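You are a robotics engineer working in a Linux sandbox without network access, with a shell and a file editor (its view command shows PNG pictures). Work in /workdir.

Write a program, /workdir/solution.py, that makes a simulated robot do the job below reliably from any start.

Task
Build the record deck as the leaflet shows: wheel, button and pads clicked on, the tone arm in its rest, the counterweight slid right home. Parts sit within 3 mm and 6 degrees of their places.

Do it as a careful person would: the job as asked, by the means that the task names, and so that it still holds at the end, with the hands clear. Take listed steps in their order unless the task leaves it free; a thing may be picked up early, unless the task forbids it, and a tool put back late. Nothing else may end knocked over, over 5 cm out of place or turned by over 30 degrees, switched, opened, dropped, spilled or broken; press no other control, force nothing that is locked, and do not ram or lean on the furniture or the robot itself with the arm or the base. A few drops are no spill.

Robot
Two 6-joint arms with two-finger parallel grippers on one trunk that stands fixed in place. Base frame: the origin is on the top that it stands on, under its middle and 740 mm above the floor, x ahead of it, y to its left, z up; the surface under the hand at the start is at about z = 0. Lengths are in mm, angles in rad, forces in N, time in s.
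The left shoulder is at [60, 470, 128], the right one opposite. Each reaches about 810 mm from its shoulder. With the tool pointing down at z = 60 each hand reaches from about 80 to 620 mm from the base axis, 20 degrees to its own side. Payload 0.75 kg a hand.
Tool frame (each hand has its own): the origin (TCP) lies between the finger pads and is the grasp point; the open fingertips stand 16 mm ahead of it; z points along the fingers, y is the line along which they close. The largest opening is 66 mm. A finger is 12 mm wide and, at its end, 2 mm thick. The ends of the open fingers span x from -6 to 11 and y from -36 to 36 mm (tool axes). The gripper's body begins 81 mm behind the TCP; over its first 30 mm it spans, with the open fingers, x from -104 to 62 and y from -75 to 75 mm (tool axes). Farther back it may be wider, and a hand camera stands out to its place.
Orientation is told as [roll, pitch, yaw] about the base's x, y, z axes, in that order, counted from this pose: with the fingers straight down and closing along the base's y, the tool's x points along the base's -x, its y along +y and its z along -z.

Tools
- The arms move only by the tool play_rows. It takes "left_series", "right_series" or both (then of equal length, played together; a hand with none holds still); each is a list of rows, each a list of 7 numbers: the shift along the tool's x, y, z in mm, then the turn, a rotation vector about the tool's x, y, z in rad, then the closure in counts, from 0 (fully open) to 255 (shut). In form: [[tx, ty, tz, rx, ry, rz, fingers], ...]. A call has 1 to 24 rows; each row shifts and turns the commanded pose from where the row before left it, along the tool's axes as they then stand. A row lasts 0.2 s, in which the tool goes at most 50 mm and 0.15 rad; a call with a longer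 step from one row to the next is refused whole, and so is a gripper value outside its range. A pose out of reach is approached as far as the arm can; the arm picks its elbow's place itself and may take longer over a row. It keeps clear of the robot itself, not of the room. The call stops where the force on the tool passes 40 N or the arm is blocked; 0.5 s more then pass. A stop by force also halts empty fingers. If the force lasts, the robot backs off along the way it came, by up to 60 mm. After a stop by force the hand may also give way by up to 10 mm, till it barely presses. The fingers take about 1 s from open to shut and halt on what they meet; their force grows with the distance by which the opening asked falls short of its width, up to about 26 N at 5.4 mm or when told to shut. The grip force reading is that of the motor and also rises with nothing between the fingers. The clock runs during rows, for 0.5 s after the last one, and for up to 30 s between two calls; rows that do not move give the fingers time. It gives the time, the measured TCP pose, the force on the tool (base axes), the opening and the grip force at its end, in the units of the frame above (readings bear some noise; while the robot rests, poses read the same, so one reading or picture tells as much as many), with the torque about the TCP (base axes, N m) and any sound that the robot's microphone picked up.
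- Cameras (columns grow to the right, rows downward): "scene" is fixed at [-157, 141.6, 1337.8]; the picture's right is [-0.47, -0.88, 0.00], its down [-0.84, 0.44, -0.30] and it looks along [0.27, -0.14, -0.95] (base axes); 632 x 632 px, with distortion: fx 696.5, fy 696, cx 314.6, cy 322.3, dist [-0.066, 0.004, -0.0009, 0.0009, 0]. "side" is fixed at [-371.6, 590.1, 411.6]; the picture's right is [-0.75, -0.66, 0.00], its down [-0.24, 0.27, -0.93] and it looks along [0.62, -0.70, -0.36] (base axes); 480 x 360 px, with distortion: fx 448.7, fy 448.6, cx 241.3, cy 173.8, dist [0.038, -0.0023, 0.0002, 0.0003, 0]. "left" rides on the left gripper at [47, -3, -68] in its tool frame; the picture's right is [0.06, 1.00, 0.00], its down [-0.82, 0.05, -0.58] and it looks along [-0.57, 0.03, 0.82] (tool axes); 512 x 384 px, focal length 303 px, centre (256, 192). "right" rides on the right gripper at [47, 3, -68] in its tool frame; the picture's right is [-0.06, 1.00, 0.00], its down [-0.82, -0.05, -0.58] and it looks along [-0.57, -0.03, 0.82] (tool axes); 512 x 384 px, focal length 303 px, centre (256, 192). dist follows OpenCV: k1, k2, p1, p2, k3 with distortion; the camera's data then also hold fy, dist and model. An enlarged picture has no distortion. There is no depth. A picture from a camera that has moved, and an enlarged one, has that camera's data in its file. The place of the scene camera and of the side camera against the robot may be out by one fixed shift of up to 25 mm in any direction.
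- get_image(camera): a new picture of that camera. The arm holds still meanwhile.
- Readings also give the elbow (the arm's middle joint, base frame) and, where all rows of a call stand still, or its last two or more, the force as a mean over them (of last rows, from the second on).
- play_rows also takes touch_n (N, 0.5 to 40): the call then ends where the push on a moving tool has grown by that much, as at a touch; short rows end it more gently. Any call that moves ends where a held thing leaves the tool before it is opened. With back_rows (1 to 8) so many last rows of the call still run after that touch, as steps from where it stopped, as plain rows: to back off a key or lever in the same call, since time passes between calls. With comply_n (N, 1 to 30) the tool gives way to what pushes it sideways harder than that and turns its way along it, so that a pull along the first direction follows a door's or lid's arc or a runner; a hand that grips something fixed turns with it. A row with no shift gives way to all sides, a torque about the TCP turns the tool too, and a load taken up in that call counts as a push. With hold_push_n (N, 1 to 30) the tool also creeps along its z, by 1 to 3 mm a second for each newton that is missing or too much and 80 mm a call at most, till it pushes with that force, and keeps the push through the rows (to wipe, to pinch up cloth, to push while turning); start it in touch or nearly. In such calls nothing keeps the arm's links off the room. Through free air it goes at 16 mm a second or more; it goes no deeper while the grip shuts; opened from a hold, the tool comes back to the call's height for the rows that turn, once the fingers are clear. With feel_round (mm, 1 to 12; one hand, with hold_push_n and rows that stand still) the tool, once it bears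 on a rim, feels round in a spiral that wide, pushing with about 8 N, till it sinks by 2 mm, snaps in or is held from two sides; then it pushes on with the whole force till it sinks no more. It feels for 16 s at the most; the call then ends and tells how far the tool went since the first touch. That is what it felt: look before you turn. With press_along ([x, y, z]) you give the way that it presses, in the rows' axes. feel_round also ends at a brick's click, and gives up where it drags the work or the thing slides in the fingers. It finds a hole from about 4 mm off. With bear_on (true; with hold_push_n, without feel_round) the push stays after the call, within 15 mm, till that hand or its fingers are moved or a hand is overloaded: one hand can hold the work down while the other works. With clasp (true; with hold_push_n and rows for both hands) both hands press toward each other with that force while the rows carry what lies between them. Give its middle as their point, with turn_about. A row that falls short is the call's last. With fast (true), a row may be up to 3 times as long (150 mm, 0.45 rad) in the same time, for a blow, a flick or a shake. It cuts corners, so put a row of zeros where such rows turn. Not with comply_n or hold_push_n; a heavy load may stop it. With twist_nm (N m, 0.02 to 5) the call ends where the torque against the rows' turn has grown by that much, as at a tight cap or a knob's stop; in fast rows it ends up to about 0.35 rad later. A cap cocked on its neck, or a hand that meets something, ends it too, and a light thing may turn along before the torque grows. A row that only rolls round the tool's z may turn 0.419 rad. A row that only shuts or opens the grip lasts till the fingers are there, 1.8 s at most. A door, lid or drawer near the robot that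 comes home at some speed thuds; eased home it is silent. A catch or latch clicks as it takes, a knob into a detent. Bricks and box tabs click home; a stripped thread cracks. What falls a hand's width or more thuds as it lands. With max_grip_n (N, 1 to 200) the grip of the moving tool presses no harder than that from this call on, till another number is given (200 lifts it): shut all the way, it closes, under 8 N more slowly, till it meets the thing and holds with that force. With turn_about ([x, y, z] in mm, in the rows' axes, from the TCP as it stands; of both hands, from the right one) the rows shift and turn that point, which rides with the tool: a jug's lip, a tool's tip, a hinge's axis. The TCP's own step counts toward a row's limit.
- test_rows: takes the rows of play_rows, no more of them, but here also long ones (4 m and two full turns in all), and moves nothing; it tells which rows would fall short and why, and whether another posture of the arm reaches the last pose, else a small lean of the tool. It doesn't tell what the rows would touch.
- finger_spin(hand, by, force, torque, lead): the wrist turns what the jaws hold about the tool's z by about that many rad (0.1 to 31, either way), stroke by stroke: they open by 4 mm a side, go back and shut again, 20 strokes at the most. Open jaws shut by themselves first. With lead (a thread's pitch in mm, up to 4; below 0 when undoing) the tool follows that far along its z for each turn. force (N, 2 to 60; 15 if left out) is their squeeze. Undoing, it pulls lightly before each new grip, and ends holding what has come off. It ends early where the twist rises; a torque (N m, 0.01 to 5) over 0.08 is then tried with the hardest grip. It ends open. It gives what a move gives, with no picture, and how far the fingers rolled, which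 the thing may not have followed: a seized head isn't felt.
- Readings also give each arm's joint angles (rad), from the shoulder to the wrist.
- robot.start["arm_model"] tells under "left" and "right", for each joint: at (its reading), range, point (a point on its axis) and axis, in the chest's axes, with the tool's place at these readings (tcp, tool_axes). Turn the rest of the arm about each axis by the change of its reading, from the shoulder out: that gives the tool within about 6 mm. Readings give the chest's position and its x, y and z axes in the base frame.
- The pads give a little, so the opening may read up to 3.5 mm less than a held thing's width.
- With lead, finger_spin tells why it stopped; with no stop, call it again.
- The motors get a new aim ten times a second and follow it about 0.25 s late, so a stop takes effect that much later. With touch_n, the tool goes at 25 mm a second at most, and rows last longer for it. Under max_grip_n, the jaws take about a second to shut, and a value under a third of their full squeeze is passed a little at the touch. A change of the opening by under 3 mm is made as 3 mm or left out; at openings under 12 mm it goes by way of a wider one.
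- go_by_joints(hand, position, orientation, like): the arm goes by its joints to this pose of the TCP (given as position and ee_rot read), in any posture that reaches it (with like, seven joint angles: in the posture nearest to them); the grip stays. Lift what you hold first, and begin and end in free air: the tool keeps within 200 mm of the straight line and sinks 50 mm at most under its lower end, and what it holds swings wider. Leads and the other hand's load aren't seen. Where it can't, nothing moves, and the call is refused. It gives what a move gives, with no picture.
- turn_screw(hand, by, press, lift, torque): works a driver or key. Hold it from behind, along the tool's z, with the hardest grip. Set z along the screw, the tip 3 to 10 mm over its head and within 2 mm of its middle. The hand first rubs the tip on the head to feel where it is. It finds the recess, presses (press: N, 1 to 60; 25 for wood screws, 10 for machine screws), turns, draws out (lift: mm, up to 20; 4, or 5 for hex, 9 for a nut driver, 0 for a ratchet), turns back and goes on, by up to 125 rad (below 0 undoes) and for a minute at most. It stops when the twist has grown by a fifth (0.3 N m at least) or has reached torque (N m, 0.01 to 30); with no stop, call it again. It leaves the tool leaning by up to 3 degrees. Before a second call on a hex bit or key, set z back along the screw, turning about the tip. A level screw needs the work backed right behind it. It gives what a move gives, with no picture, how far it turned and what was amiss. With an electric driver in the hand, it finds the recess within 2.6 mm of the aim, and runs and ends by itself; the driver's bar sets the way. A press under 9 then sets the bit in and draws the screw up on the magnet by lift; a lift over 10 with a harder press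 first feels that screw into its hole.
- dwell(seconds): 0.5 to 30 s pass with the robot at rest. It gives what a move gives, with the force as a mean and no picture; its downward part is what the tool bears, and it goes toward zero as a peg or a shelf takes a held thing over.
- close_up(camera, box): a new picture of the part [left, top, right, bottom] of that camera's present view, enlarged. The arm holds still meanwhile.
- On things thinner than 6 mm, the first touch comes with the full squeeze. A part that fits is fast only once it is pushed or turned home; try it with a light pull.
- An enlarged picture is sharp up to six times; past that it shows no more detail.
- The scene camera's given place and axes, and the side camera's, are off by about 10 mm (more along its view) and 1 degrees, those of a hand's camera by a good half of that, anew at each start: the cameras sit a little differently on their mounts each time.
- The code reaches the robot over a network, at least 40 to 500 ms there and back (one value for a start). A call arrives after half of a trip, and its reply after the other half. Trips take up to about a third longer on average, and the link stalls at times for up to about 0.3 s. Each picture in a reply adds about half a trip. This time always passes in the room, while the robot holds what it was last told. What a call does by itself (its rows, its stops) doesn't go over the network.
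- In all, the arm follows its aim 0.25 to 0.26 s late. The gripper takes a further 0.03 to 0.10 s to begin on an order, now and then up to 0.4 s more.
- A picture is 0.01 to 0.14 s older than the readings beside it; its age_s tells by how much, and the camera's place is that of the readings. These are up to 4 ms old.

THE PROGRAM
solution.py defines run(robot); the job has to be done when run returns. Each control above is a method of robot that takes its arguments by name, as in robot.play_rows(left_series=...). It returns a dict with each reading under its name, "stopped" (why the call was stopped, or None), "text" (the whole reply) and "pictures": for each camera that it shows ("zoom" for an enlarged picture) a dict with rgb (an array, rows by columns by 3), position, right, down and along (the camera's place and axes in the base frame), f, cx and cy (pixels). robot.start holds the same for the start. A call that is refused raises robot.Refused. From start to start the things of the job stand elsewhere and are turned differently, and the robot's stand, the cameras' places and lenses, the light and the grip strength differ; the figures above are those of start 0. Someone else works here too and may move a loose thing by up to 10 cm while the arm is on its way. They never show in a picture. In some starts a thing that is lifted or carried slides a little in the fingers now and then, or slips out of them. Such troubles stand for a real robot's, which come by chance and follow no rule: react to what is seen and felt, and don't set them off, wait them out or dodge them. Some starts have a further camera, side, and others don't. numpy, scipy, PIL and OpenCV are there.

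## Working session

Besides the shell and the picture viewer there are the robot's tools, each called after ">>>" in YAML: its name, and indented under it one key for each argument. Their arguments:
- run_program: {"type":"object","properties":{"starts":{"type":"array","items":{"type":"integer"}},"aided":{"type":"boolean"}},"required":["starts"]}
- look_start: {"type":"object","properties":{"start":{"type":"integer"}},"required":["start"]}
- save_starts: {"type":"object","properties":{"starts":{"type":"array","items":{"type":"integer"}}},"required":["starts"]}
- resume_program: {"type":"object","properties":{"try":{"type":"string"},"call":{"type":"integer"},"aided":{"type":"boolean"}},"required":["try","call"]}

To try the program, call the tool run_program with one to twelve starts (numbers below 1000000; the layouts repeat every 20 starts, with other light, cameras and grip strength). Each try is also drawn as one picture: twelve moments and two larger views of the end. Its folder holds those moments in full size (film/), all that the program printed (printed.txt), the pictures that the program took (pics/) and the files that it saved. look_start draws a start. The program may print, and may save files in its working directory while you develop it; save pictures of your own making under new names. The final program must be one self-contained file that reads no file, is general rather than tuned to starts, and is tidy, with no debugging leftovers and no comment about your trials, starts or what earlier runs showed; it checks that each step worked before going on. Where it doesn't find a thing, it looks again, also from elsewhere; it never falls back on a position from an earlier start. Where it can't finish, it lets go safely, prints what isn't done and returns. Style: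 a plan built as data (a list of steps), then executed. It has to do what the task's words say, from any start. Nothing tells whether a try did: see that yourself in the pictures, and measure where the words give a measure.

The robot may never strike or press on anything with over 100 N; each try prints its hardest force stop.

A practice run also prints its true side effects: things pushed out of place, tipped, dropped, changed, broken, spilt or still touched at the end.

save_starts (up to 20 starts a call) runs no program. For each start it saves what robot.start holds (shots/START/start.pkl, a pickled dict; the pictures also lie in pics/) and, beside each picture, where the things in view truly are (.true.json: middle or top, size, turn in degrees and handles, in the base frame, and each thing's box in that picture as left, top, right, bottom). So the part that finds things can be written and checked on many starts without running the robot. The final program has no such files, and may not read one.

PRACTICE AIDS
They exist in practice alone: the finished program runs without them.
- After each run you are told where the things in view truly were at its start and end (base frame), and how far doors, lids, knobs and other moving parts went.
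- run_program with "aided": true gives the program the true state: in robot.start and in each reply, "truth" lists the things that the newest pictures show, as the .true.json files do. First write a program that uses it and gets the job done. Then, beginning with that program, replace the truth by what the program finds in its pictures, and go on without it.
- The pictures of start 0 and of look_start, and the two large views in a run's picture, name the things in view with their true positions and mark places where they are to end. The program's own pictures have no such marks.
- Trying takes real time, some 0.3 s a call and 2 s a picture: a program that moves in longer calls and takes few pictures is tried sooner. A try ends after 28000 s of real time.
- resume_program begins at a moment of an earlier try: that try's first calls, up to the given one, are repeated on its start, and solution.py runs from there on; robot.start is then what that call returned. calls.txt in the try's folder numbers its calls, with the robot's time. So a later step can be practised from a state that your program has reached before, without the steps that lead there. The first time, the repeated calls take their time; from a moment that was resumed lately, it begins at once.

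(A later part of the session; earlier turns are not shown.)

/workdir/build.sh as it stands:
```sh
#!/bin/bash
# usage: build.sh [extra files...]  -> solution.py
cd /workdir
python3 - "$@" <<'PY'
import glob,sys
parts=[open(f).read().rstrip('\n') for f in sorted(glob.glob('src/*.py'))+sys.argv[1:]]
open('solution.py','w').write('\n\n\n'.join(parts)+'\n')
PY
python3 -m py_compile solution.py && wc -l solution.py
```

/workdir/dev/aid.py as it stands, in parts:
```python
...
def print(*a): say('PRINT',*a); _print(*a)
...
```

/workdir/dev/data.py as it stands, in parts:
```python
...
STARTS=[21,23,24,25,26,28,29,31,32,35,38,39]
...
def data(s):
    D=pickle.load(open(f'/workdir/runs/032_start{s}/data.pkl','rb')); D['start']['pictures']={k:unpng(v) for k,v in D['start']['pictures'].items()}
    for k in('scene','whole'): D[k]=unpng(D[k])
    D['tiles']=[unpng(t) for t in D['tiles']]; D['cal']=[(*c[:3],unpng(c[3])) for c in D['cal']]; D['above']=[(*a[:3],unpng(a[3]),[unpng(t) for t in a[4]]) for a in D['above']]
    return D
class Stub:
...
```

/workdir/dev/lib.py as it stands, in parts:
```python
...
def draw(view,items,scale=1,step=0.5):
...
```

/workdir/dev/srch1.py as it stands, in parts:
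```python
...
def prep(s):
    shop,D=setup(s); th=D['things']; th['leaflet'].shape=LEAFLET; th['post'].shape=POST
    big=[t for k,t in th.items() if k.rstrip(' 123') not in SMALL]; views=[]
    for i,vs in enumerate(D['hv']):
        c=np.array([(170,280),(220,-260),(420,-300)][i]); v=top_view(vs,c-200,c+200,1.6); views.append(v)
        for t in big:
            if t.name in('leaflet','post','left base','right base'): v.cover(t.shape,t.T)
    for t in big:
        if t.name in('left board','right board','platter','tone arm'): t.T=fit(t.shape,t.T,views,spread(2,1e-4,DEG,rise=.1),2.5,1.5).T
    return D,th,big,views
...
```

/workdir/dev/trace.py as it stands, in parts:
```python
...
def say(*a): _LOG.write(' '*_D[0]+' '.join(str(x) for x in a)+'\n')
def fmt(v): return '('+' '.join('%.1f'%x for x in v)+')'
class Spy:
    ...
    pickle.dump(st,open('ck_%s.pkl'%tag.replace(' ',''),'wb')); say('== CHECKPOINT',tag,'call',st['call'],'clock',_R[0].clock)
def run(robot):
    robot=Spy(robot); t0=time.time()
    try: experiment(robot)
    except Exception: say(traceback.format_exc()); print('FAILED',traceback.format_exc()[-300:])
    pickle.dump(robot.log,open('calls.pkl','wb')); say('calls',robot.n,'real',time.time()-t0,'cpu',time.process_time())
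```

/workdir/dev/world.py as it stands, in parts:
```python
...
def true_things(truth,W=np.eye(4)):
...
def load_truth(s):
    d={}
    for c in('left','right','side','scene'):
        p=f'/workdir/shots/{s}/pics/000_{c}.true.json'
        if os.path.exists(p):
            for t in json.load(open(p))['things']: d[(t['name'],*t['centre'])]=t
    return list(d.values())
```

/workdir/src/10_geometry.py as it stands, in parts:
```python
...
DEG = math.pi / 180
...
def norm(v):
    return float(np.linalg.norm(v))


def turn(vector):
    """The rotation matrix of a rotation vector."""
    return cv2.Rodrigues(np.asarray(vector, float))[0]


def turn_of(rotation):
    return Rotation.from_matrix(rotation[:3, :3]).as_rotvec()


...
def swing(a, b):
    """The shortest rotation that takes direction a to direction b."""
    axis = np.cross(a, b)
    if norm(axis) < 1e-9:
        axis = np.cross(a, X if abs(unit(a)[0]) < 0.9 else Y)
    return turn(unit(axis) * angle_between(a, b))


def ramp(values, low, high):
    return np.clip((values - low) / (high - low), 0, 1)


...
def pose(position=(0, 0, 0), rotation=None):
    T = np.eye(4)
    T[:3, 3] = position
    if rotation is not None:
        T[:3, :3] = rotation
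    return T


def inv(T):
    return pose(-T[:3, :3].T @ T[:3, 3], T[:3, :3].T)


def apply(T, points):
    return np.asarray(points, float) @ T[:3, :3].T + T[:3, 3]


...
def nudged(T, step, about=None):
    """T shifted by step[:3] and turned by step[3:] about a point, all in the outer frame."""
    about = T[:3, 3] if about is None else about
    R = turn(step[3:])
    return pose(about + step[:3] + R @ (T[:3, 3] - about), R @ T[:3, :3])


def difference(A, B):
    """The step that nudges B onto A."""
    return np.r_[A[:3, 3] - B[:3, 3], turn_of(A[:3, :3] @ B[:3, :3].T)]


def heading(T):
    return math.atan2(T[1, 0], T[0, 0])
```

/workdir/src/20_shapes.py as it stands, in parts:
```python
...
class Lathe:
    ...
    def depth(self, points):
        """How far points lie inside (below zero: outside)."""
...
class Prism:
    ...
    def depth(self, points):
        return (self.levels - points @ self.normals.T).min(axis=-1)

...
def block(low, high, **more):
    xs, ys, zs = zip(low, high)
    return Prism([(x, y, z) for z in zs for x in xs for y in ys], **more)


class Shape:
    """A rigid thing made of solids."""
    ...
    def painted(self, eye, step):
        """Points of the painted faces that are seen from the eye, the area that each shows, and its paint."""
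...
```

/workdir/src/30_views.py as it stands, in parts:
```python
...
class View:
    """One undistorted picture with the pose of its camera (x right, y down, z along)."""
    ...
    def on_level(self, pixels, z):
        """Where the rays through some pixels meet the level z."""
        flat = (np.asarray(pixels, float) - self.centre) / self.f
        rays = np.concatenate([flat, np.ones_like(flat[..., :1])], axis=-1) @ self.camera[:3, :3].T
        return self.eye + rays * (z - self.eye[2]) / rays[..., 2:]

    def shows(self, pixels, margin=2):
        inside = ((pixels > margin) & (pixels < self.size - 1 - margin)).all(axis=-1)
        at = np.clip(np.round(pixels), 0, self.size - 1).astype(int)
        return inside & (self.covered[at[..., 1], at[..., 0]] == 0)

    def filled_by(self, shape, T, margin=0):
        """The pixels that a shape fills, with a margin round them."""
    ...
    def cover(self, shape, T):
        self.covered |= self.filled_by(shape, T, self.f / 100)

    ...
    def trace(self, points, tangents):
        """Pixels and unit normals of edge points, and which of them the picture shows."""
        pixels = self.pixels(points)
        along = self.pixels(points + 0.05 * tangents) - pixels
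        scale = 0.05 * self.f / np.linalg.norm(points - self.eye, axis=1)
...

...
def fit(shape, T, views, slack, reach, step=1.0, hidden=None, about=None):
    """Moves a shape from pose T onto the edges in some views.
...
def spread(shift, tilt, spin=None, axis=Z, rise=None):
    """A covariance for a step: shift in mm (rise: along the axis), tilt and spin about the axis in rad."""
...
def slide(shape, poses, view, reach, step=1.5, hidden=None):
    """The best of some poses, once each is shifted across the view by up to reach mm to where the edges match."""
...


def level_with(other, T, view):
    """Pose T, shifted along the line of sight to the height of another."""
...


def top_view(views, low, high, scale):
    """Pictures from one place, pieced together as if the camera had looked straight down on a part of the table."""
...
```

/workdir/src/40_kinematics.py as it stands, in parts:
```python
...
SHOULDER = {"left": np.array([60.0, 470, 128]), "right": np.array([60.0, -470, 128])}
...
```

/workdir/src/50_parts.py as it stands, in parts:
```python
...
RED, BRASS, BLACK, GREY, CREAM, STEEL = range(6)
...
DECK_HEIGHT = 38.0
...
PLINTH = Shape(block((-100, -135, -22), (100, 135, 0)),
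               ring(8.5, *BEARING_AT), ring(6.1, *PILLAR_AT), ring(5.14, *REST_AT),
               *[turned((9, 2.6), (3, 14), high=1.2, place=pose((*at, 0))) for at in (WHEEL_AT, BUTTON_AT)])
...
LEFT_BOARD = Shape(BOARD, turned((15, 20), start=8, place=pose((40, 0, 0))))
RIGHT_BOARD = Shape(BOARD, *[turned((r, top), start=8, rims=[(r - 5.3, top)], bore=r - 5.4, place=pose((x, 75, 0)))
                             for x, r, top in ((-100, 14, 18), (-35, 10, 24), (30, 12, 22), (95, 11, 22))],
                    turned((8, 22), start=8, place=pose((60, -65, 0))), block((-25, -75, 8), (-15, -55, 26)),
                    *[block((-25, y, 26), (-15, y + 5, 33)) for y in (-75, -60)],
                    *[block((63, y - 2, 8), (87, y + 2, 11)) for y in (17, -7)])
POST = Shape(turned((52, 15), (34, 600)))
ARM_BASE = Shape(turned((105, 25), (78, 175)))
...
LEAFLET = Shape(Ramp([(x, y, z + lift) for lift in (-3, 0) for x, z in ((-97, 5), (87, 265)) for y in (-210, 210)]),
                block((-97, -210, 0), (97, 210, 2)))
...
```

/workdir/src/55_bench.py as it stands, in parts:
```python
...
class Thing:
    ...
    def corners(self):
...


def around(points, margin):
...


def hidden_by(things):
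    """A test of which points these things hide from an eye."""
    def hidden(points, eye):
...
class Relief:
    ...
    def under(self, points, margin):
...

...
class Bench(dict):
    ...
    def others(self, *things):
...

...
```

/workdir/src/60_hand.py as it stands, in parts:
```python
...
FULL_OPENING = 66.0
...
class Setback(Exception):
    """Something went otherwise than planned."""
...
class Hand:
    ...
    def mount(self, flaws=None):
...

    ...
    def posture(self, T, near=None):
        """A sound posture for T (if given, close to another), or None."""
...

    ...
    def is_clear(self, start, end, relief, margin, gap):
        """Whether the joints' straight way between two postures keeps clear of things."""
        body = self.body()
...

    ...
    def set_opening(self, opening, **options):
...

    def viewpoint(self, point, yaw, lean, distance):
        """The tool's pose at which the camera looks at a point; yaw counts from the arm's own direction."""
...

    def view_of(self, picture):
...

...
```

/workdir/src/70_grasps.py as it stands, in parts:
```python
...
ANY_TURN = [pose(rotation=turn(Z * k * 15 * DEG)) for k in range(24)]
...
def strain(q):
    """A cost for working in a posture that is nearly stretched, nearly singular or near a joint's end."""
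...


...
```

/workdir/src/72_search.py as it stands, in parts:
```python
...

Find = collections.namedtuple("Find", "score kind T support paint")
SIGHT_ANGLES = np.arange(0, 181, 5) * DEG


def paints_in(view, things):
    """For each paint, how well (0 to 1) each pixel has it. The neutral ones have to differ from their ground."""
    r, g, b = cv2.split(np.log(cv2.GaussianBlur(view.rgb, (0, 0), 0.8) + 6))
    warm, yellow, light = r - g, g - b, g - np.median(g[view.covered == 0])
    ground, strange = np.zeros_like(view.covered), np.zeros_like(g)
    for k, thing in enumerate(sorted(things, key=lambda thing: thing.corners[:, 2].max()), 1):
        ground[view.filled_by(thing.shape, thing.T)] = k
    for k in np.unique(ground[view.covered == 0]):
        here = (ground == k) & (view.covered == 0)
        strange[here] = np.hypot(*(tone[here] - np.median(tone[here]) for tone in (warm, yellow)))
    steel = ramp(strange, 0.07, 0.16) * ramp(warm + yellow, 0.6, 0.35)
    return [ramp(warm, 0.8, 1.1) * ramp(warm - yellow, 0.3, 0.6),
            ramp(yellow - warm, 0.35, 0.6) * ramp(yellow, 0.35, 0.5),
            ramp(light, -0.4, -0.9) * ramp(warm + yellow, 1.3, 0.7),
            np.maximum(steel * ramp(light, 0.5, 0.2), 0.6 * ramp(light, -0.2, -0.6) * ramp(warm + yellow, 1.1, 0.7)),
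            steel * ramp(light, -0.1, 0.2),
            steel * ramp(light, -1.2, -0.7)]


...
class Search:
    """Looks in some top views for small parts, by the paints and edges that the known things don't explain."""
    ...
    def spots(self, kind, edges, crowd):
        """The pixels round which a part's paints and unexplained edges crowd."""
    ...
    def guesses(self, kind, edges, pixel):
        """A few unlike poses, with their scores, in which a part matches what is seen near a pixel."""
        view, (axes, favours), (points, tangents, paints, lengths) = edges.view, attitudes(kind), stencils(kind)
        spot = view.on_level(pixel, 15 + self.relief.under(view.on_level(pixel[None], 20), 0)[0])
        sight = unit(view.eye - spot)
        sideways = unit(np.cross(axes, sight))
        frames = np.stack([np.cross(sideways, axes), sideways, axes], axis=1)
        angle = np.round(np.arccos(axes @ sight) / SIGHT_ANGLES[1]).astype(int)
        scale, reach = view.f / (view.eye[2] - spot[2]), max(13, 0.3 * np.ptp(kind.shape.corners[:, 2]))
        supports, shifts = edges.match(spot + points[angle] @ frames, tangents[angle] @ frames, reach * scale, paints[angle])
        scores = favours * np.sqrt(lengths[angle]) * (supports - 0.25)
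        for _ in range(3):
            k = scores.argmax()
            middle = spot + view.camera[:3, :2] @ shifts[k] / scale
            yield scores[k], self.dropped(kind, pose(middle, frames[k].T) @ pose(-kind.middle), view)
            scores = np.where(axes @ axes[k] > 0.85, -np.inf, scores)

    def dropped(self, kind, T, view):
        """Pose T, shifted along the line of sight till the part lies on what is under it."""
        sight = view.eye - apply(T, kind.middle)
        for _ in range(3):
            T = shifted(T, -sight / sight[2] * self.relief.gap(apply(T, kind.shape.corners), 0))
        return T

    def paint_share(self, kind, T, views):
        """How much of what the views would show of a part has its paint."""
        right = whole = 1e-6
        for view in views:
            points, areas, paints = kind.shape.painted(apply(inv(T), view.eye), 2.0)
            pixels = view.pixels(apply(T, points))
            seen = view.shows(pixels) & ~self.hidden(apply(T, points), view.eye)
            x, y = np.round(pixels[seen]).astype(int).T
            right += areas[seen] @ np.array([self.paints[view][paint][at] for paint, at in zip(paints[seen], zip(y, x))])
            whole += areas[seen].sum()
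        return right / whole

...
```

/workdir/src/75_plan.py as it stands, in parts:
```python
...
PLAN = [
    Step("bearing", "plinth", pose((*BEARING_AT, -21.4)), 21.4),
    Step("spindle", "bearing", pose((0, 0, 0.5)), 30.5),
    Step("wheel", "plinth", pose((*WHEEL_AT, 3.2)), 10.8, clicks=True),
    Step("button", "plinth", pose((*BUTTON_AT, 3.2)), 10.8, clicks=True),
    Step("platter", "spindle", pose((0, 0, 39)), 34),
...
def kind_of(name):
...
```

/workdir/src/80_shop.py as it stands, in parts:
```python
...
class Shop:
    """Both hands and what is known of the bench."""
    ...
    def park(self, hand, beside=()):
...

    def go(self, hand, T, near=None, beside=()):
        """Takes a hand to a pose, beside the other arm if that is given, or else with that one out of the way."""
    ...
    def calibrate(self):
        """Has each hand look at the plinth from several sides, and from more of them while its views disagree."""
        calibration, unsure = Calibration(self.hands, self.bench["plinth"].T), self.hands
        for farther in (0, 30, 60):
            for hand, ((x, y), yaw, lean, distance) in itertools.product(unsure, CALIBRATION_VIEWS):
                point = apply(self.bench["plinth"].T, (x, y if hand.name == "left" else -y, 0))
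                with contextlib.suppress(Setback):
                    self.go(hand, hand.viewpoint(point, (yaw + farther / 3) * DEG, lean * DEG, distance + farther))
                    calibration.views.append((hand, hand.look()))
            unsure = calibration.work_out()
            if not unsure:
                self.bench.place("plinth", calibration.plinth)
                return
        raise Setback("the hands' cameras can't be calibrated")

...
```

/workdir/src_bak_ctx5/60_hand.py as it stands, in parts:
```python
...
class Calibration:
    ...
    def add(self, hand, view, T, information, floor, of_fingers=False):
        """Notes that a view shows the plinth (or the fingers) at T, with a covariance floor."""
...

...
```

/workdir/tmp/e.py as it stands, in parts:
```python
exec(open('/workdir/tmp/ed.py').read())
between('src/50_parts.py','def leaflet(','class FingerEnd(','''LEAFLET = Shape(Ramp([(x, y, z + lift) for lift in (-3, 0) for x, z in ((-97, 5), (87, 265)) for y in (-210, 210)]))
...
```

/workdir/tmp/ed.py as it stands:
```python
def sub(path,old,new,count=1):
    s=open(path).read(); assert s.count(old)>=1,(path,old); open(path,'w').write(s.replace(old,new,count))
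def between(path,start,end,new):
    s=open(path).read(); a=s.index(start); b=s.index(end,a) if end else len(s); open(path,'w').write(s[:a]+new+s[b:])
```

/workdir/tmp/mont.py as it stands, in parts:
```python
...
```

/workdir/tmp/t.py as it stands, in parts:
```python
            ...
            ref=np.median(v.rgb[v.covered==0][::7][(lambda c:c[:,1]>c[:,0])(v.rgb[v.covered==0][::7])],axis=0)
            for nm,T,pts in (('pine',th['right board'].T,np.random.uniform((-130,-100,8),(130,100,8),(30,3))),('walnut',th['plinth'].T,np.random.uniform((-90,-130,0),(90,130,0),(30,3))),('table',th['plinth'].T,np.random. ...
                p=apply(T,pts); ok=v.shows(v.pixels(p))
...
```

```bash
cd /workdir && python3 - <<'E'
exec(open('/workdir/tmp/ed.py').read())
p='src/72_search.py'
sub(p,'''Find = collections.namedtuple("Find", "score kind T support paint")
SIGHT_ANGLES = np.arange(0, 181, 5) * DEG

''','''Find = collections.namedtuple("Find", "score T support paint")
SIGHT_ANGLES = np.arange(0, 181, 5) * DEG
# The broad parts: on which board and where each is held, and how high it is when it lies loose.
HOLDERS = {"platter": ("left board", pose((40, 0, 20)), 0), "tone arm": ("right board", pose((60, -65, 22)), 2)}


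def sweep(shape, near, views, reach, yaw, step, hidden=None):
    """The best fit of a level thing to some top views, within a reach and a yaw of a pose."""
    pitch = 1.2 * step / np.linalg.norm(np.ptp(shape.corners[:, :2], axis=0) / 2)
    turns = [near @ pose(rotation=turn(Z * k * pitch)) for k in range(-int(yaw / pitch), int(yaw / pitch) + 1)]
    starts = [level_with(near, slide(shape, turns, view, reach, step, hidden), view) for view in views]
    slack = spread(3 * step, 1e-4, 2 * pitch, rise=0.1)
    return max((fit(shape, T, views, slack, 3 * step, step, hidden) for T in [near, *starts]), key=lambda f: f.evidence)

''')
sub(p,'''    return [ramp(warm, 0.8, 1.1) * ramp(warm - yellow, 0.3, 0.6),
            ramp(yellow - warm, 0.35, 0.6) * ramp(yellow, 0.35, 0.5),
            ramp(light, -0.4, -0.9) * ramp(warm + yellow, 1.3, 0.7),
            np.maximum(steel * ramp(light, 0.5, 0.2), 0.6 * ramp(light, -0.2, -0.6) * ramp(warm + yellow, 1.1, 0.7)),
            steel * ramp(light, -0.1, 0.2),
            steel * ramp(light, -1.2, -0.7)]
''','''    dull = ramp(warm + yellow, 1.3, 0.7)
    paints = np.array([ramp(warm, 0.8, 1.1) * ramp(warm - yellow, 0.3, 0.6),
                       ramp(yellow - warm, 0.35, 0.6) * ramp(yellow, 0.35, 0.5),
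                       dull * ramp(light, -0.4, -0.9),
                       np.maximum(steel * ramp(light, 0.5, 0.2), 0.6 * dull * ramp(light, -0.2, -0.6)),
                       steel * ramp(light, -0.1, 0.2),
                       steel * ramp(light, -1.2, -0.7)])
    for thing in things:
        for paint in {min(solid.paint, BLACK) for solid in thing.shape.solids if solid.paint is not None}:
            paints[paint:paint + 1 if paint < BLACK else None, view.filled_by(thing.shape, thing.T, 2)] = 0
    return paints
''')
sub(p,'"""For each paint, how well (0 to 1) each pixel has it. The neutral ones have to differ from their ground."""',
'''"""For each paint, how well (0 to 1) each pixel has it, unless it is a known thing's own.

    The neutral paints have to differ from the ground that they are seen against.
    """''')
between(p,'    def paint_share(',None,'''    def showing(self, points):
        return [view for view in self.views if view.shows(view.pixels(points)).any()]

    def paint_share(self, shape, T):
        """How much of what the views would show of a part has its paint."""
        right = whole = 1e-6
        for view in self.showing(apply(T, shape.corners)):
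            points, areas, paints = shape.painted(apply(inv(T), view.eye), 2.0)
            pixels = view.pixels(apply(T, points))
            seen = view.shows(pixels) & ~self.hidden(apply(T, points), view.eye)
            x, y = np.round(pixels[seen]).astype(int).T
            right, whole = right + areas[seen] @ self.paints[view][paints[seen], y, x], whole + areas[seen].sum()
        return right / whole

    def measured(self, kind, T, tilt=8 * DEG, rise=4):
        """Fits a small part to all views that show it."""
        middle = apply(T, kind.middle)
        slack = spread(4, tilt, 1e-4 if kind.is_round else 20 * DEG, T[:3, 2])
        slack[2, 2] = rise ** 2
        best = max((fit(kind.shape, T @ spin, self.showing(around(middle, 8)), slack, 3.5, 1.2, self.hidden, middle)
                    for spin in (ANY_TURN[:1] if kind.is_round else ANY_TURN[:12:3])), key=lambda f: f.evidence)
        paint = self.paint_share(kind.shape, best.T)
        return Find(best.evidence * paint, best.T, best.support, paint)

    def at_rest(self, kind, find):
        """The part's pose, on its floor and upright if the views allow that."""
        middle, axis = apply(find.T, kind.middle), find.T[:3, 2]
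        upright = abs(axis[2]) > math.cos(9 * DEG)
        T = nudged(find.T, np.r_[0, 0, 0, turn_of(swing(axis, np.sign(axis[2]) * Z)) * upright], middle)
        eye = np.mean([view.eye for view in self.showing(around(middle, 8))] or [middle + Z], axis=0)
        rested = self.measured(kind, self.dropped(kind, T, eye), (0.2 if upright else 4) * DEG, 0.6)
        return rested.T if rested.score > 0.8 * find.score else find.T

    def finds(self, kind, count):
        """The most promising places of a kind of small part that bear a closer look, the best first."""
        guesses = [guess for edges, crowd in zip(self.maps, self.crowds) for pixel in self.spots(kind, edges, crowd)
                   for guess in self.guesses(kind, edges, pixel)]
        chosen = []
        for _, T in sorted(guesses, key=lambda guess: -guess[0]):
            if len(chosen) < count and all(norm(apply(T, kind.middle) - apply(other, kind.middle)) > 5
                                           or T[:3, 2] @ other[:3, 2] < 0.95 for other in chosen):
                chosen.append(T)
        finds = sorted((self.measured(kind, T) for T in chosen), key=lambda find: -find.score)
        return [find for find in finds if find.score > 22 and find.support > 0.4 and find.paint > 0.45]

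    def place_small(self, parts):
        """Gives those of some small parts that are found. A kind whose best place another takes has to wait."""
        kinds = collections.Counter(kind_of(part.name) for part in parts)
        offers = [(find, kind) for kind, number in kinds.items() for find in self.finds(kind, 5 + 3 * number)]
        placed, waiting = [], set()
        for find, kind in sorted(offers, key=lambda offer: -offer[0].score):
            skin = apply(find.T, np.vstack([solid.skin(4)[0] for solid in kind.shape.solids]))
            rivals = {kind_of(part.name) for part in placed if part.shape.depth(apply(inv(part.T), skin)).max() > 1.5}
            part = next((part for part in parts if kind_of(part.name) is kind and part not in placed), None)
            if rivals - {kind}:
                waiting.add(kind)
            elif part and not rivals and kind not in waiting:
                part.T = self.at_rest(kind, find)
                placed.append(part)
        return placed

    def place_broad(self, part):
        """Tells whether the platter or the tone arm is found where it was, or lying on a board or the table near by."""
        low, views = HOLDERS[part.name][2], self.showing(around(part.corners, 60))
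        best = sweep(part.shape, part.T, views, 15, 10 * DEG, 1.5, self.hidden)
        for z in (part.T[2, 3], 8 + low, low) if best.support < 0.45 else ():
            near = pose((*part.T[:2, 3], z), turn(Z * heading(part.T)))
            rough = sweep(part.shape, near, views, 130, 60 * DEG, 3, self.hidden).T
            best = max(best, sweep(part.shape, rough, views, 5, 3 * DEG, 1.5, self.hidden), key=lambda f: f.evidence)
        is_found = best.support > 0.4 and best.evidence > 60
        part.T = best.T if is_found else part.T
        return is_found


def place_parts(parts, known, views):
    """Looks for some parts in top views, among the known things; gives those that aren't found."""
    missing, known = list(parts), list(known)
    for view, thing in itertools.product(views, known):
        if thing.shape in (LEAFLET, POST, ARM_BASE):
            view.cover(thing.shape, thing.T)
    placed = [part for part in missing if part.name in HOLDERS and Search(known, views).place_broad(part)]
    while True:
        known, missing = known + placed, [part for part in missing if part not in placed]
        small = [part for part in missing if part.name not in HOLDERS]
        placed = small and Search(known, views).place_small(small)
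        if not placed:
            return missing
''')
sub(p,'''frames[k].T) @ pose(-kind.middle), view)''','''frames[k].T) @ pose(-kind.middle), view.eye)''')
sub(p,'''    def dropped(self, kind, T, view):''','''    def dropped(self, kind, T, eye):''')
sub(p,'''sight = view.eye - apply(T, kind.middle)''','''sight = eye - apply(T, kind.middle)''')
p='src/60_hand.py'
s=open(p).read()
s+='''
    def mosaic(self):
        """A top view, pieced together from enlarged quarters of the camera's picture."""
        size = self.outlook().size
        boxes = [np.round(np.r_[corner * size, (corner + 0.55) * size]).astype(int).tolist()
                 for corner in np.array([(0, 0), (0.45, 0), (0, 0.45), (0.45, 0.45)])]
        tiles = [self.view_of(self.robot.close_up(camera=self.name, box=box)["pictures"]["zoom"]) for box in boxes]
        eye = tiles[0].eye
        rim = np.vstack([tile.on_level(tile.size * [(0, 0), (0, 1), (1, 0), (1, 1)], 0) for tile in tiles])[:, :2]
        return top_view(tiles, np.maximum(rim.min(axis=0), eye[:2] - eye[2]), np.minimum(rim.max(axis=0), eye[:2] + eye[2]),
                        500 / eye[2])
'''
open(p,'w').write(s)
E
cat > src/82_survey.py <<'E'
# ---------------------------------------------------------------- finding out where everything is

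TABLE_SPOTS = np.array([(x, y, 0.0) for x in range(-20, 661, 20) for y in range(-640, 641, 20)])
# What has to be kept clear of before it has been seen: parts anywhere, and something tall at the far side.
ANY_PART = block((-100, -700, 0), (790, 700, 90))
ANY_STAND = block((600, -330, 0), (790, 330, 280))
# Where the other big things are looked for, from the plinth, and how far round that.
FURNITURE = {"left board": (LEFT_BOARD, (30, 280), 90), "right board": (RIGHT_BOARD, (30, -280), 90),
             "leaflet": (LEAFLET, (290, 0), 150)}
# What one more view of a spot is worth, by the number of views that show it already.
VIEW_WORTH = np.array([1, 0.6, 0.08, 0.02])


def in_sight(view, points, relief):
    """Which points a view shows from steeply above, with nothing in the way."""
    rays = (view.eye - points) / (view.eye - points)[:, 2:]
    seen = view.shows(view.pixels(points), 12) & (np.hypot(rays[:, 0], rays[:, 1]) < 0.9)
    for rise in (12, 25, 50, 90, 160, 240):
        seen &= relief.under(points + rise * rays, 2) < points[:, 2] + rise
    return seen


class Survey:
    """Looks over the bench, and keeps the top views that it has taken."""

    def __init__(self, shop):
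        self.shop, self.bench, self.views = shop, shop.bench, []

    def look_over(self, points, weights, count, distance=330):
        """Takes up to so many top views, from where they show most that is new of some weighted points."""
        relief, sights, offers = self.bench.relief(), self.bench.relief(self.bench.get("unseen")), []
        for hand in self.shop.hands:
            hand.set_opening(FULL_OPENING)
            outlook = hand.outlook()
            for x, y, yaw in itertools.product(range(100, 581, 80), range(-560, 561, 80), (0, 50, -50)):
                T = hand.viewpoint(np.array([x, y, 0]), yaw * DEG, -15 * DEG, distance)
                q, outlook.camera = hand.posture(T), T @ hand.mount()
                if q is not None and strain(q) < 2 and hand.is_clear(q, q, relief, 18, 22):
                    offers.append((hand, T, outlook.eye, in_sight(outlook, points, sights)))
        eyes, chosen = [view.eye for view in self.views], []
        counts = sum((in_sight(view, points, sights) for view in self.views), np.zeros(len(points), int))
        for _ in range(count):
            worth = weights * VIEW_WORTH[np.minimum(counts, 3)]
            offers = [offer for offer in offers if all(norm(offer[2] - eye) > 80 for eye in eyes)]
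            best = max(offers, key=lambda offer: worth @ offer[3], default=None)
            if best is None or worth @ best[3] < 0.03 * weights.sum():
                break
            eyes, chosen, counts = eyes + [best[2]], chosen + [best], counts + best[3]
        for hand, T, *_ in sorted(chosen, key=lambda offer: (offer[0].name, offer[2][1])):
            with contextlib.suppress(Setback):
                self.shop.go(hand, T)
                self.views.append(hand.mosaic())

    def look_round(self, things, reach, count, **options):
        """Looks over the table within a reach of some things, the nearest part of it first."""
        points = TABLE_SPOTS + np.outer(self.bench.relief(self.bench.get("unseen")).under(TABLE_SPOTS, 0) + 12, Z)
        ways = [np.linalg.norm(np.maximum(abs(points - thing.corners.mean(axis=0)) - np.ptp(thing.corners, axis=0) / 2, 0)[:, :2], axis=1)
                for thing in things]
        weights = ramp(np.min(ways, axis=0), reach, reach / 3)
        self.look_over(points[weights > 0], weights[weights > 0], count, **options)

    def lay_out(self):
        """Tells whether the plinth, the boards and the leaflet are each found, roughly, in one of the views."""
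        def found(name, shape, near, reach):
            rough = [(sweep(shape, near, [view], reach, 15 * DEG, 5).T, view) for view in self.views]
            best = max((sweep(shape, T, [view], 30, 4 * DEG, 3) for T, view in rough), key=lambda f: f.evidence)
            if best.support > 0.3:
                self.bench.add(name, shape, best.T)
            return best.support > 0.3

        return found("plinth", PLINTH, pose((300, 0, DECK_HEIGHT)), 170) and all(
            found(name, shape, self.bench["plinth"].T @ pose((*place, -DECK_HEIGHT)), reach)
            for name, (shape, place, reach) in FURNITURE.items())

    def overview(self):
        """Finds the big things with the scene camera, or else with the hands from high above."""
        self.bench.add("post", POST, np.eye(4))
        self.bench.add("unseen", Shape(ANY_PART, ANY_STAND), np.eye(4))
        for hand in self.shop.hands:
            self.bench.add(hand.name + " base", ARM_BASE, pose(SHOULDER[hand.name] * (1, 1, 0)))
        for hand in self.shop.hands:
            with contextlib.suppress(Setback):
                self.shop.park(hand)
        height, width = np.shape(self.shop.robot.start["pictures"]["scene"]["rgb"])[:2]
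        picture = self.shop.robot.close_up(camera="scene", box=[0, 0, width, height])["pictures"]["zoom"]
        self.views.append(top_view([View(picture)], np.array([-50, -650]), np.array([1050, 650]), 0.7))
        for _ in range(3):
            if self.lay_out():
                self.views.clear()
                return self.bench.add("unseen", Shape(ANY_PART), np.eye(4))
            self.look_round([Thing("middle", PLINTH, pose((350, 0, 0)))], 400, 3, distance=430)
        raise Setback("the plinth, the boards and the leaflet aren't all seen")

    def find(self, parts, near):
        """Finds loose parts in views taken ever farther round some things; gives those that stay missing."""
        for reach, count in ((170, 3), (300, 4), (900, 6), (900, 6), (0, 0)):
            missing = place_parts(parts, self.bench.others(*parts, self.bench.get("unseen")), self.views)
            self.bench.update((part.name, part) for part in parts if part not in missing)
            if missing and count:
                self.look_round(near, reach, count)
            elif not missing:
                middles = np.array([part.corners.mean(axis=0) for part in parts])
                sights = self.bench.relief(*parts, self.bench.get("unseen"))
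                seldom = sum(in_sight(view, middles, sights) for view in self.views) < 2
                if not seldom.any() or reach > 170:
                    break
                self.look_over(middles[seldom], np.ones(seldom.sum()), count)
        return missing

    def take_stock(self, names):
        """Measures the big things and finds the parts; gives those that aren't found."""
        boards = [self.bench["left board"], self.bench["right board"]]
        self.look_round(boards, 170, 7)
        for thing in map(self.bench.get, FURNITURE):
            best = sweep(thing.shape, thing.T, self.views, 25, 3 * DEG, 2, hidden_by([self.bench["plinth"]]))
            thing.T = best.T if best.support > 0.3 else thing.T
        parts = [Thing(name, kind_of(name).shape, self.bench[HOLDERS[name][0]].T @ HOLDERS[name][1] if name in HOLDERS else None)
                 for name in names]
        missing = self.find(parts, boards)
        del self.bench["unseen"]
        return missing
E
python3 - <<'E'
exec(open('/workdir/tmp/ed.py').read())
sub('/workdir/src/80_shop.py','''                self.bench.place("plinth", calibration.plinth)
                return
''','''                for name in ("plinth", *FURNITURE):
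                    self.bench.place(name, calibration.plinth @ inv(calibration.guess) @ self.bench[name].T)
                return
''')
E
cat > dev/ov1.py <<'E'
exec(open('/workdir/dev/data.py').read())
_sw=sweep
def sweep(*a,**k):
    r=_sw(*a,**k); L.append(r); return r
for s in STARTS:
    D=data(s); shop=Shop(Stub(D)); S=Survey(shop); L=[]; t0=time.time()
    S.views=[top_view([View(D['whole'])],np.array([-50,-650]),np.array([1050,650]),.7)]
    ok=S.lay_out(); th=true_things(load_truth(s%20)); W=th['plinth'].T@inv(shop.bench['plinth'].T) if 'plinth' in shop.bench else np.eye(4)
    out=['%s s%.2f %s'%(k[:5],f.support,(difference((W if k!='plinth' else np.eye(4))@f.T,th[k].T)/[1,1,1,DEG,DEG,DEG])[[0,1,5]].round(0)) for k,f in zip(['plinth',*FURNITURE],L[1::2])]
    print(s,ok,' | '.join(out),'%.1fs'%(time.time()-t0))
E
python3 dev/ov1.py
```

```text
21 True plint s0.57 [24. 10. -0.] | left  s0.70 [1. 0. 0.] | right s0.51 [1. 2. 0.] | leafl s0.52 [3. 2. 0.] 3.1s
23 True plint s0.36 [ 0. 11. -0.] | left  s0.35 [-0.  1. -0.] | right s0.41 [-2.  6.  0.] | leafl s0.43 [-5.  5. -0.] 3.1s
24 True plint s0.65 [ 26. -32.  -1.] | left  s0.48 [-0. -0.  0.] | right s0.53 [ 2. -2.  0.] | leafl s0.49 [3. 3. 1.] 3.1s
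25 True plint s0.45 [35. 21.  0.] | left  s0.51 [ 2. -3.  0.] | right s0.53 [ 0.  5. -1.] | leafl s0.35 [-4. -3. -0.] 3.0s
26 True plint s0.70 [-14.  23.  -0.] | left  s0.59 [-0.  3. -0.] | right s0.66 [ 0. -1.  0.] | leafl s0.59 [ 2.  3. -0.] 3.2s
28 True plint s0.65 [ 17. -14.  -0.] | left  s0.59 [1. 2. 0.] | right s0.67 [ 1. -1.  0.] | leafl s0.49 [ 5. -2. -0.] 3.3s
29 True plint s0.36 [-42.   0.  -0.] | left  s0.40 [-1. -5. -1.] | right s0.44 [-2.  1.  1.] | leafl s0.47 [-4. -2. -0.] 3.2s
31 True plint s0.43 [-12.   1.  -0.] | left  s0.61 [ 0.  4. -0.] | right s0.45 [ 1. -4.  0.] | leafl s0.64 [4. 4. 1.] 3.2s
32 True plint s0.40 [  7. -24.   0.] | left  s0.51 [ 2. -6. -0.] | right s0.46 [-1.  1.  1.] | leafl s0.52 [-4. -5.  0.] 3.2s
35 True plint s0.67 [-8. 18.  1.] | left  s0.62 [0. 0. 0.] | right s0.57 [ 1. -0.  0.] | leafl s0.40 [1. 2. 1.] 3.2s
38 True plint s0.58 [ -4. -46.  -0.] | left  s0.40 [-4. -1.  0.] | right s0.56 [ 1. -2.  0.] | leafl s0.46 [ 1. -0.  0.] 3.2s
39 True plint s0.72 [ 20. -14.  -0.] | left  s0.71 [1. 0. 0.] | right s0.63 [ 0.  0. -0.] | leafl s0.55 [ 3.  3. -0.] 3.1s
```

```bash
cd /workdir && python3 - <<'E'
exec(open('/workdir/tmp/ed.py').read())
p='src/72_search.py'
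sub(p,'''def sweep(shape, near, views, reach, yaw, step, hidden=None):
    """The best fit of a level thing to some top views, within a reach and a yaw of a pose."""''','''def sweep(shape, near, views, reach, yaw, step, hidden=None, rise=0.1):
    """The best fit of a level thing to some top views, within a reach, a yaw and a rise of a pose."""''')
sub(p,"2 * pitch, rise=0.1)","2 * pitch, rise=rise)")
sub('src/82_survey.py','''            rough = [(sweep(shape, near, [view], reach, 15 * DEG, 5).T, view) for view in self.views]
            best = max((sweep(shape, T, [view], 30, 4 * DEG, 3) for T, view in rough), key=lambda f: f.evidence)
            if best.support > 0.3:
                self.bench.add(name, shape, best.T)
            return best.support > 0.3
''','''            rough = [(sweep(shape, near, [view], reach, 15 * DEG, 5).T, view) for view in self.views]
            best, view = max(((sweep(shape, T, [view], 30, 4 * DEG, 3, rise=20), view) for T, view in rough),
                             key=lambda pair: pair[0].evidence)
            if best.support > 0.35:
                self.bench.add(name, shape, level_with(near, best.T, view))
            return best.support > 0.35
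''')
E
python3 - <<'E'
s=open('/workdir/dev/ov1.py').read()
s=s.replace("@f.T,th[k].T)","@shop.bench[k].T,th[k].T)")
s+='''    v=S.views[0]; P=shop.bench['plinth'].T
    print('   false',[round(sweep(sh,sweep(sh,P@pose(o),[v],60,15*DEG,5).T,[v],30,4*DEG,3,rise=20).support,2) for sh,o in((PLINTH,(30,280,0)),(PLINTH,(30,-280,0)),(PLINTH,(300,0,0)),(LEFT_BOARD,(0,0,-38)),(RIGHT_BOARD,(0,0,-38)),(LEAFLET,(0,0,-38)))])
'''
open('/workdir/dev/ov1.py','w').write(s)
E
python3 dev/ov1.py
```

```text
21 True plint s0.65 [23. 10. -0.] | left  s0.73 [ 1. -0.  0.] | right s0.62 [1. 2. 0.] | leafl s0.53 [4. 0. 0.] 3.5s
   false [0.4, 0.33, 0.36, 0.49, 0.26, 0.51]
23 True plint s0.63 [-2. 14. -0.] | left  s0.57 [-0. -5. -0.] | right s0.62 [-0.  6.  0.] | leafl s0.43 [-3.  2. -0.] 3.1s
   false [0.27, 0.37, 0.3, 0.46, 0.28, 0.33]
24 True plint s0.65 [ 26. -32.  -1.] | left  s0.63 [-0. -2.  0.] | right s0.56 [ 2. -2.  0.] | leafl s0.51 [3. 3. 0.] 3.3s
   false [0.38, 0.31, 0.43, 0.45, 0.26, 0.37]
25 True plint s0.74 [36. 23.  0.] | left  s0.78 [-1. -4. -0.] | right s0.61 [ 0.  5. -1.] | leafl s0.46 [-5. -3. -0.] 3.1s
   false [0.37, 0.21, 0.37, 0.33, 0.21, 0.23]
26 True plint s0.76 [-14.  23.  -0.] | left  s0.74 [-0.  4. -0.] | right s0.67 [ 0. -1.  0.] | leafl s0.59 [ 1.  4. -0.] 3.4s
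   false [0.24, 0.29, 0.42, 0.35, 0.26, 0.27]
28 True plint s0.70 [ 17. -14.  -0.] | left  s0.63 [1. 2. 0.] | right s0.66 [ 1. -2.  0.] | leafl s0.49 [ 5. -3. -0.] 3.5s
   false [0.24, 0.4, 0.42, 0.44, 0.28, 0.39]
29 True plint s0.62 [-44.  -1.  -0.] | left  s0.72 [-1. -4.  0.] | right s0.67 [-2.  4.  0.] | leafl s0.47 [-2. -1. -0.] 3.7s
   false [0.25, 0.31, 0.3, 0.52, 0.29, 0.38]
31 True plint s0.75 [-12.   1.  -0.] | left  s0.67 [-0.  4. -0.] | right s0.62 [ 0. -5.  0.] | leafl s0.65 [4. 4. 1.] 3.6s
   false [0.26, 0.3, 0.36, 0.4, 0.26, 0.26]
32 True plint s0.71 [  5. -27.   0.] | left  s0.73 [ 0. -7. -0.] | right s0.63 [1. 5. 0.] | leafl s0.53 [-3. -2.  0.] 3.5s
   false [0.37, 0.37, 0.39, 0.56, 0.34, 0.37]
35 True plint s0.68 [-8. 18.  1.] | left  s0.70 [ 1. -0.  0.] | right s0.60 [ 1. -0.  0.] | leafl s0.42 [0. 4. 1.] 3.6s
   false [0.38, 0.38, 0.35, 0.46, 0.24, 0.45]
38 True plint s0.66 [ -5. -46.   0.] | left  s0.61 [-1. -3.  0.] | right s0.57 [ 1. -1.  0.] | leafl s0.46 [2. 1. 0.] 3.8s
   false [0.25, 0.32, 0.34, 0.4, 0.23, 0.37]
39 True plint s0.75 [ 20. -14.  -0.] | left  s0.78 [ 1. -0.  0.] | right s0.64 [ 0.  0. -0.] | leafl s0.55 [3. 2. 0.] 3.5s
   false [0.41, 0.32, 0.39, 0.55, 0.28, 0.33]
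```

```bash
cd /workdir && python3 - <<'E'
exec(open('/workdir/tmp/ed.py').read())
p='src/82_survey.py'
sub(p,'''# Where the other big things are looked for, from the plinth, and how far round that.
FURNITURE = {"left board": (LEFT_BOARD, (30, 280), 90), "right board": (RIGHT_BOARD, (30, -280), 90),
             "leaflet": (LEAFLET, (290, 0), 150)}''','''# Where the other big things are looked for, from the plinth; how far round that; the support that they need.
FURNITURE = {"left board": (LEFT_BOARD, (30, 280), 90, 0.45), "right board": (RIGHT_BOARD, (30, -280), 90, 0.4),
             "leaflet": (LEAFLET, (290, 0), 150, 0.3)}''')
sub(p,'def found(name, shape, near, reach):','def found(name, shape, near, reach, support):')
sub(p,'''            if best.support > 0.35:
                self.bench.add(name, shape, level_with(near, best.T, view))
            return best.support > 0.35
''','''            if best.support > support:
                self.bench.add(name, shape, level_with(near, best.T, view))
            return best.support > support
''')
sub(p,'DECK_HEIGHT)), 170) and all(','DECK_HEIGHT)), 170, 0.48) and all(')
sub(p,'''-DECK_HEIGHT)), reach)
            for name, (shape, place, reach) in FURNITURE.items())''','''-DECK_HEIGHT)), *more)
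            for name, (shape, place, *more) in FURNITURE.items())''')
between(p,'    def find(self, parts, near):',None,'''    def find(self, parts, near):
        """Finds loose parts in views taken ever farther round some things, each in two views if that can be had.

        Gives those that stay missing.
        """
        unseen = self.bench.get("unseen")
        for reach, count in ((170, 3), (300, 4), (900, 6), (900, 6), (0, 0)):
            missing = place_parts(parts, self.bench.others(*parts, unseen), self.views)
            self.bench.update((part.name, part) for part in parts if part not in missing)
            if missing:
                if count:
                    self.look_round(near, reach, count)
                continue
            middles, sights = np.array([part.corners.mean(axis=0) for part in parts]), self.bench.relief(*parts, unseen)
            seldom, before = sum(in_sight(view, middles, sights) for view in self.views) < 2, len(self.views)
            if seldom.any() and 0 < reach < 900:
                self.look_over(middles[seldom], np.ones(seldom.sum()), min(count, seldom.sum()))
            if len(self.views) == before:
                break
        return missing

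    def take_stock(self):
        """Measures the big things and finds all parts."""
        boards = [self.bench["left board"], self.bench["right board"]]
        self.look_round(boards, 170, 7)
        for thing in map(self.bench.get, FURNITURE):
            best = sweep(thing.shape, thing.T, self.views, 25, 3 * DEG, 2, hidden_by([self.bench["plinth"]]))
            thing.T = best.T if best.support > 0.3 else thing.T
        held = {name: self.bench[board].T @ place for name, (board, place, _) in HOLDERS.items()}
        missing = self.find([Thing(step.part, kind_of(step.part).shape, held.get(step.part)) for step in PLAN], boards)
        if missing:
            raise Setback("not found: " + ", ".join(part.name for part in missing))
        del self.bench["unseen"]

    def locate(self, part):
        """Finds a part anew, and any other loose one that is seen to have left its place."""
        loose = [self.bench[step.part] for step in PLAN if step.part not in self.bench.seated and step.part != part.name]
        self.look_round([part], 150, 2)
        gone = []
        for thing in loose:
            middle, hidden = thing.corners.mean(axis=0), hidden_by(self.bench.others(thing, part))
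            views = [view for view in self.views if in_sight(view, middle[None], self.bench.relief(thing, part))[0]]
            if views and fit(thing.shape, thing.T, views, spread(1.5, 2 * DEG), 2.5, 1.2, hidden, middle).support < 0.3:
                gone.append(thing)
        if part in self.find([part, *gone], [part, *gone]):
            raise Setback("it isn't found")
''')
sub('src/82_survey.py','''            with contextlib.suppress(Setback):
                self.shop.go(hand, T)''','''            with contextlib.suppress(Setback):
                self.shop.go(hand, T)''')
E
cat > dev/sv.py <<'E'
# dev only: survey alone, dumps its views
def pack(v): return dict(rgb=cv2.imencode('.png',np.clip(v.rgb,0,255).astype(np.uint8))[1],covered=np.packbits(v.covered),f=v.f,centre=v.centre,camera=v.camera)
def experiment(robot):
    shop=Shop(robot); S=Survey(shop); S.overview(); say('overview',robot.n,time.process_time()); shop.calibrate(); say('cal',robot.n,time.process_time()); del _FITS[:]
    before={k:t.T for k,t in shop.bench.items()}
    try: S.take_stock()
    except Setback as e: print('SETBACK',e)
    pickle.dump(dict(before=before,after={k:t.T for k,t in shop.bench.items()},views=[pack(v) for v in S.views],flaws=[h.flaws for h in shop.hands],mounts=[h.told_mount for h in shop.hands],start={k:v for k,v in robot.start.items() if k!='pictures'}),open('survey.pkl','wb'))
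    print('views',len(S.views),'calls',robot.n,'cpu %.0f'%time.process_time())
E
python3 - <<'E'
exec(open('/workdir/tmp/ed.py').read())
sub('/workdir/dev/trace.py','''def run(robot):
    robot=Spy(robot); t0=time.time()''','''def _pp(parts,known,views):
    t0=time.process_time(); r=_pp0(parts,known,views); del _FITS[:]
    say('place_parts',len(views),'views; missing',[p.name for p in r],'%.0fs'%(time.process_time()-t0),' '.join(p.name+fmt(p.corners.mean(0)) for p in parts if p not in r)); return r
_pp0=place_parts; place_parts=_pp
def run(robot):
    robot=Spy(robot); t0=time.time()''')
E
./build.sh dev/trace.py dev/sv.py
```

```text
2322 solution.py
```

>>> run_program:
  starts: [41]

```text
start 41: the program ran to its end; ended at 140 s after 86 calls; force stops 0; side effects: none; picture: runs/036_start41/film.png
truly, at the start (base frame, mm): brass bearing middle [237.0, -134.0, 10.0], turned -9.0 degrees; platter spindle middle [485.0, -256.0, 45.0], turned -99.0 degrees; spoked platter middle [373.0, 286.0, 31.0], turned -91.0 degrees; arm pillar middle [365.0, -436.0, 11.0], turned -2.0 degrees; arm rest middle [445.0, -185.0, 44.0], turned -90.0 degrees; silver tone arm middle [356.0, -325.0, 30.0], turned -90.0 degrees; counterweight middle [443.0, -226.0, 19.0], turned -156.0 degrees; drive wheel middle [246.0, -287.0, 19.0], turned 21.0 degrees; cream start button middle [379.0, -238.0, 17.0], turned -37.0 degrees; red record pad middle [220.0, 388.0, 14.0], turned -75.0 degrees; red record pad middle [133.0, 252.0, 6.0], turned -108.0 degrees; red record pad middle [227.0, 228.0, 14.0], turned -91.0 degrees; record deck plinth middle [320.0, 20.0, 26.0], turned -90.0 degrees; leaflet middle [603.0, 78.0, 133.0], turned -89.0 degrees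; parts board middle [350.0, -260.0, 17.0], turned -90.0 degrees; parts board middle [333.0, 286.0, 14.0], turned -91.0 degrees
truly, at the end (base frame, mm): brass bearing middle [237.0, -134.0, 10.0], turned -9.0 degrees; platter spindle middle [485.0, -256.0, 45.0], turned -99.0 degrees; spoked platter middle [373.0, 286.0, 31.0], turned -91.0 degrees; arm pillar middle [365.0, -436.0, 11.0], turned -2.0 degrees; arm rest middle [445.0, -185.0, 44.0], turned -90.0 degrees; silver tone arm middle [356.0, -325.0, 30.0], turned -90.0 degrees; counterweight middle [443.0, -226.0, 19.0], turned -156.0 degrees; drive wheel middle [246.0, -287.0, 19.0], turned 21.0 degrees; cream start button middle [379.0, -238.0, 17.0], turned -37.0 degrees; red record pad middle [220.0, 388.0, 14.0], turned -75.0 degrees; red record pad middle [133.0, 252.0, 6.0], turned -108.0 degrees; red record pad middle [227.0, 228.0, 14.0], turned -91.0 degrees; parts board middle [350.0, -260.0, 17.0], turned -90.0 degrees; parts board middle [333.0, 286.0, 14.0], turned -91.0 degrees
solution.py:305: RuntimeWarning: divide by zero encountered in divide
  scale = 0.05 * self.f / np.linalg.norm(points - self.eye, axis=1)
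views 10 calls 86 cpu 125
```

```bash
cd /workdir && cut -c1-420 runs/036_start41/log.txt | head -30; cat > dev/svl.py <<'E'
exec(open('/workdir/dev/lib.py').read()); exec(open('/workdir/dev/world.py').read())
def unpack(d):
    rgb=cv2.imdecode(d['rgb'],1); v=View(dict(rgb=rgb,f=d['f'],cx=d['centre'][0]+.5,cy=d['centre'][1]+.5,position=d['camera'][:3,3],right=d['camera'][:3,0],down=d['camera'][:3,1],along=d['camera'][:3,2]))
    v.covered=np.unpackbits(d['covered'])[:v.covered.size].reshape(v.covered.shape).copy(); return v
SHAPES={'plinth':PLINTH,'post':POST,'left base':ARM_BASE,'right base':ARM_BASE,'unseen':Shape(ANY_PART),**{k:v[0] for k,v in FURNITURE.items()},**{s.part:kind_of(s.part).shape for s in PLAN}}
class Stub:
    def __init__(s,start): s.start=start
def loadsv(path,when='after'):
    D=pickle.load(open(path+'/survey.pkl','rb')); st=dict(D['start']); st['pictures']=pickle.load(open('/workdir/shots/0/start.pkl','rb'))['pictures']
    shop=Shop(Stub(st)); D['views']=[unpack(v) for v in D['views']]
    for h,f,m in zip(shop.hands,D['flaws'],D['mounts']): h.flaws,h.told_mount=f,m
    for k,T in D[when].items(): shop.bench.add(k,SHAPES[k],T)
    return shop,D
def sheet(views,things,out,cols=4,side=384):
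    ims=[]
    for v in views:
        im=draw(v,[(t.shape,t.T) for t in things if t.name not in('unseen','post','left base','right base')],step=1.5); im[v.covered>0]//=3
        k=side/max(im.shape[:2]); im=cv2.resize(im,None,fx=k,fy=k,interpolation=cv2.INTER_AREA); o=np.zeros((side,side,3),np.uint8); o[:im.shape[0],:im.shape[1]]=im[:side,:side]; ims.append(o)
    ims+=[ims[0]*0]*(-len(ims)%cols); cv2.imwrite(out,np.vstack([np.hstack(ims[i:i+cols]) for i in range(0,len(ims),cols)]))
if __name__=='__main__':
    shop,D=loadsv(sys.argv[1]); sheet(D['views'],shop.bench.values(),'tmp/o.png')
    for v in D['views']: print(v.eye.round(),v.size)
E
python3 dev/svl.py runs/036_start41
```

```text
overview 3 3.681391454
cal [2.2 1.3 1.3 1.7 2.5 1.7 1.1 0.9 1.4 1.1 1.  1.6 1.8 1.3] []
cal 28 22.170958062
place_parts 7 views; missing [] 37s bearing(234.5 -138.4 11.6) spindle(482.0 -257.7 43.7) wheel(240.9 -283.1 19.6) button(375.9 -238.8 20.5) platter(371.8 284.4 34.0) pad 1(225.6 227.3 17.1) pad 2(219.5 387.6 17.5) pad 3(219.5 387.1 17.5) rest(442.5 -186.4 31.2) pillar(360.6 -436.6 11.2) tone arm(387.5 -326.4 32.4) weight(439.9 -227.5 19.5)
place_parts 10 views; missing [] 46s bearing(234.1 -137.4 9.9) spindle(482.0 -257.7 43.7) wheel(240.9 -283.1 19.6) button(375.9 -238.8 20.5) platter(371.8 284.5 34.1) pad 1(225.6 227.3 17.1) pad 2(218.5 387.6 17.0) pad 3(219.3 387.4 17.0) rest(442.5 -186.4 31.2) pillar(360.9 -437.1 12.2) tone arm(387.7 -326.4 32.4) weight(439.9 -227.5 19.5)
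calls 86 real 249.81440567970276 cpu 124.659352238
[147.  91. 311.] [995 663]
[228. 141. 309.] [992 645]
[410. 249. 311.] [846 809]
[303. 427. 309.] [707 872]
[ 281. -271.  310.] [691 930]
[ 318. -194.  310.] [865 743]
[ 402. -186.  310.] [865 769]
[ 66. 349. 309.] [698 893]
[ 187. -448.  310.] [ 617 1000]
[  68. -347.  310.] [698 900]
```

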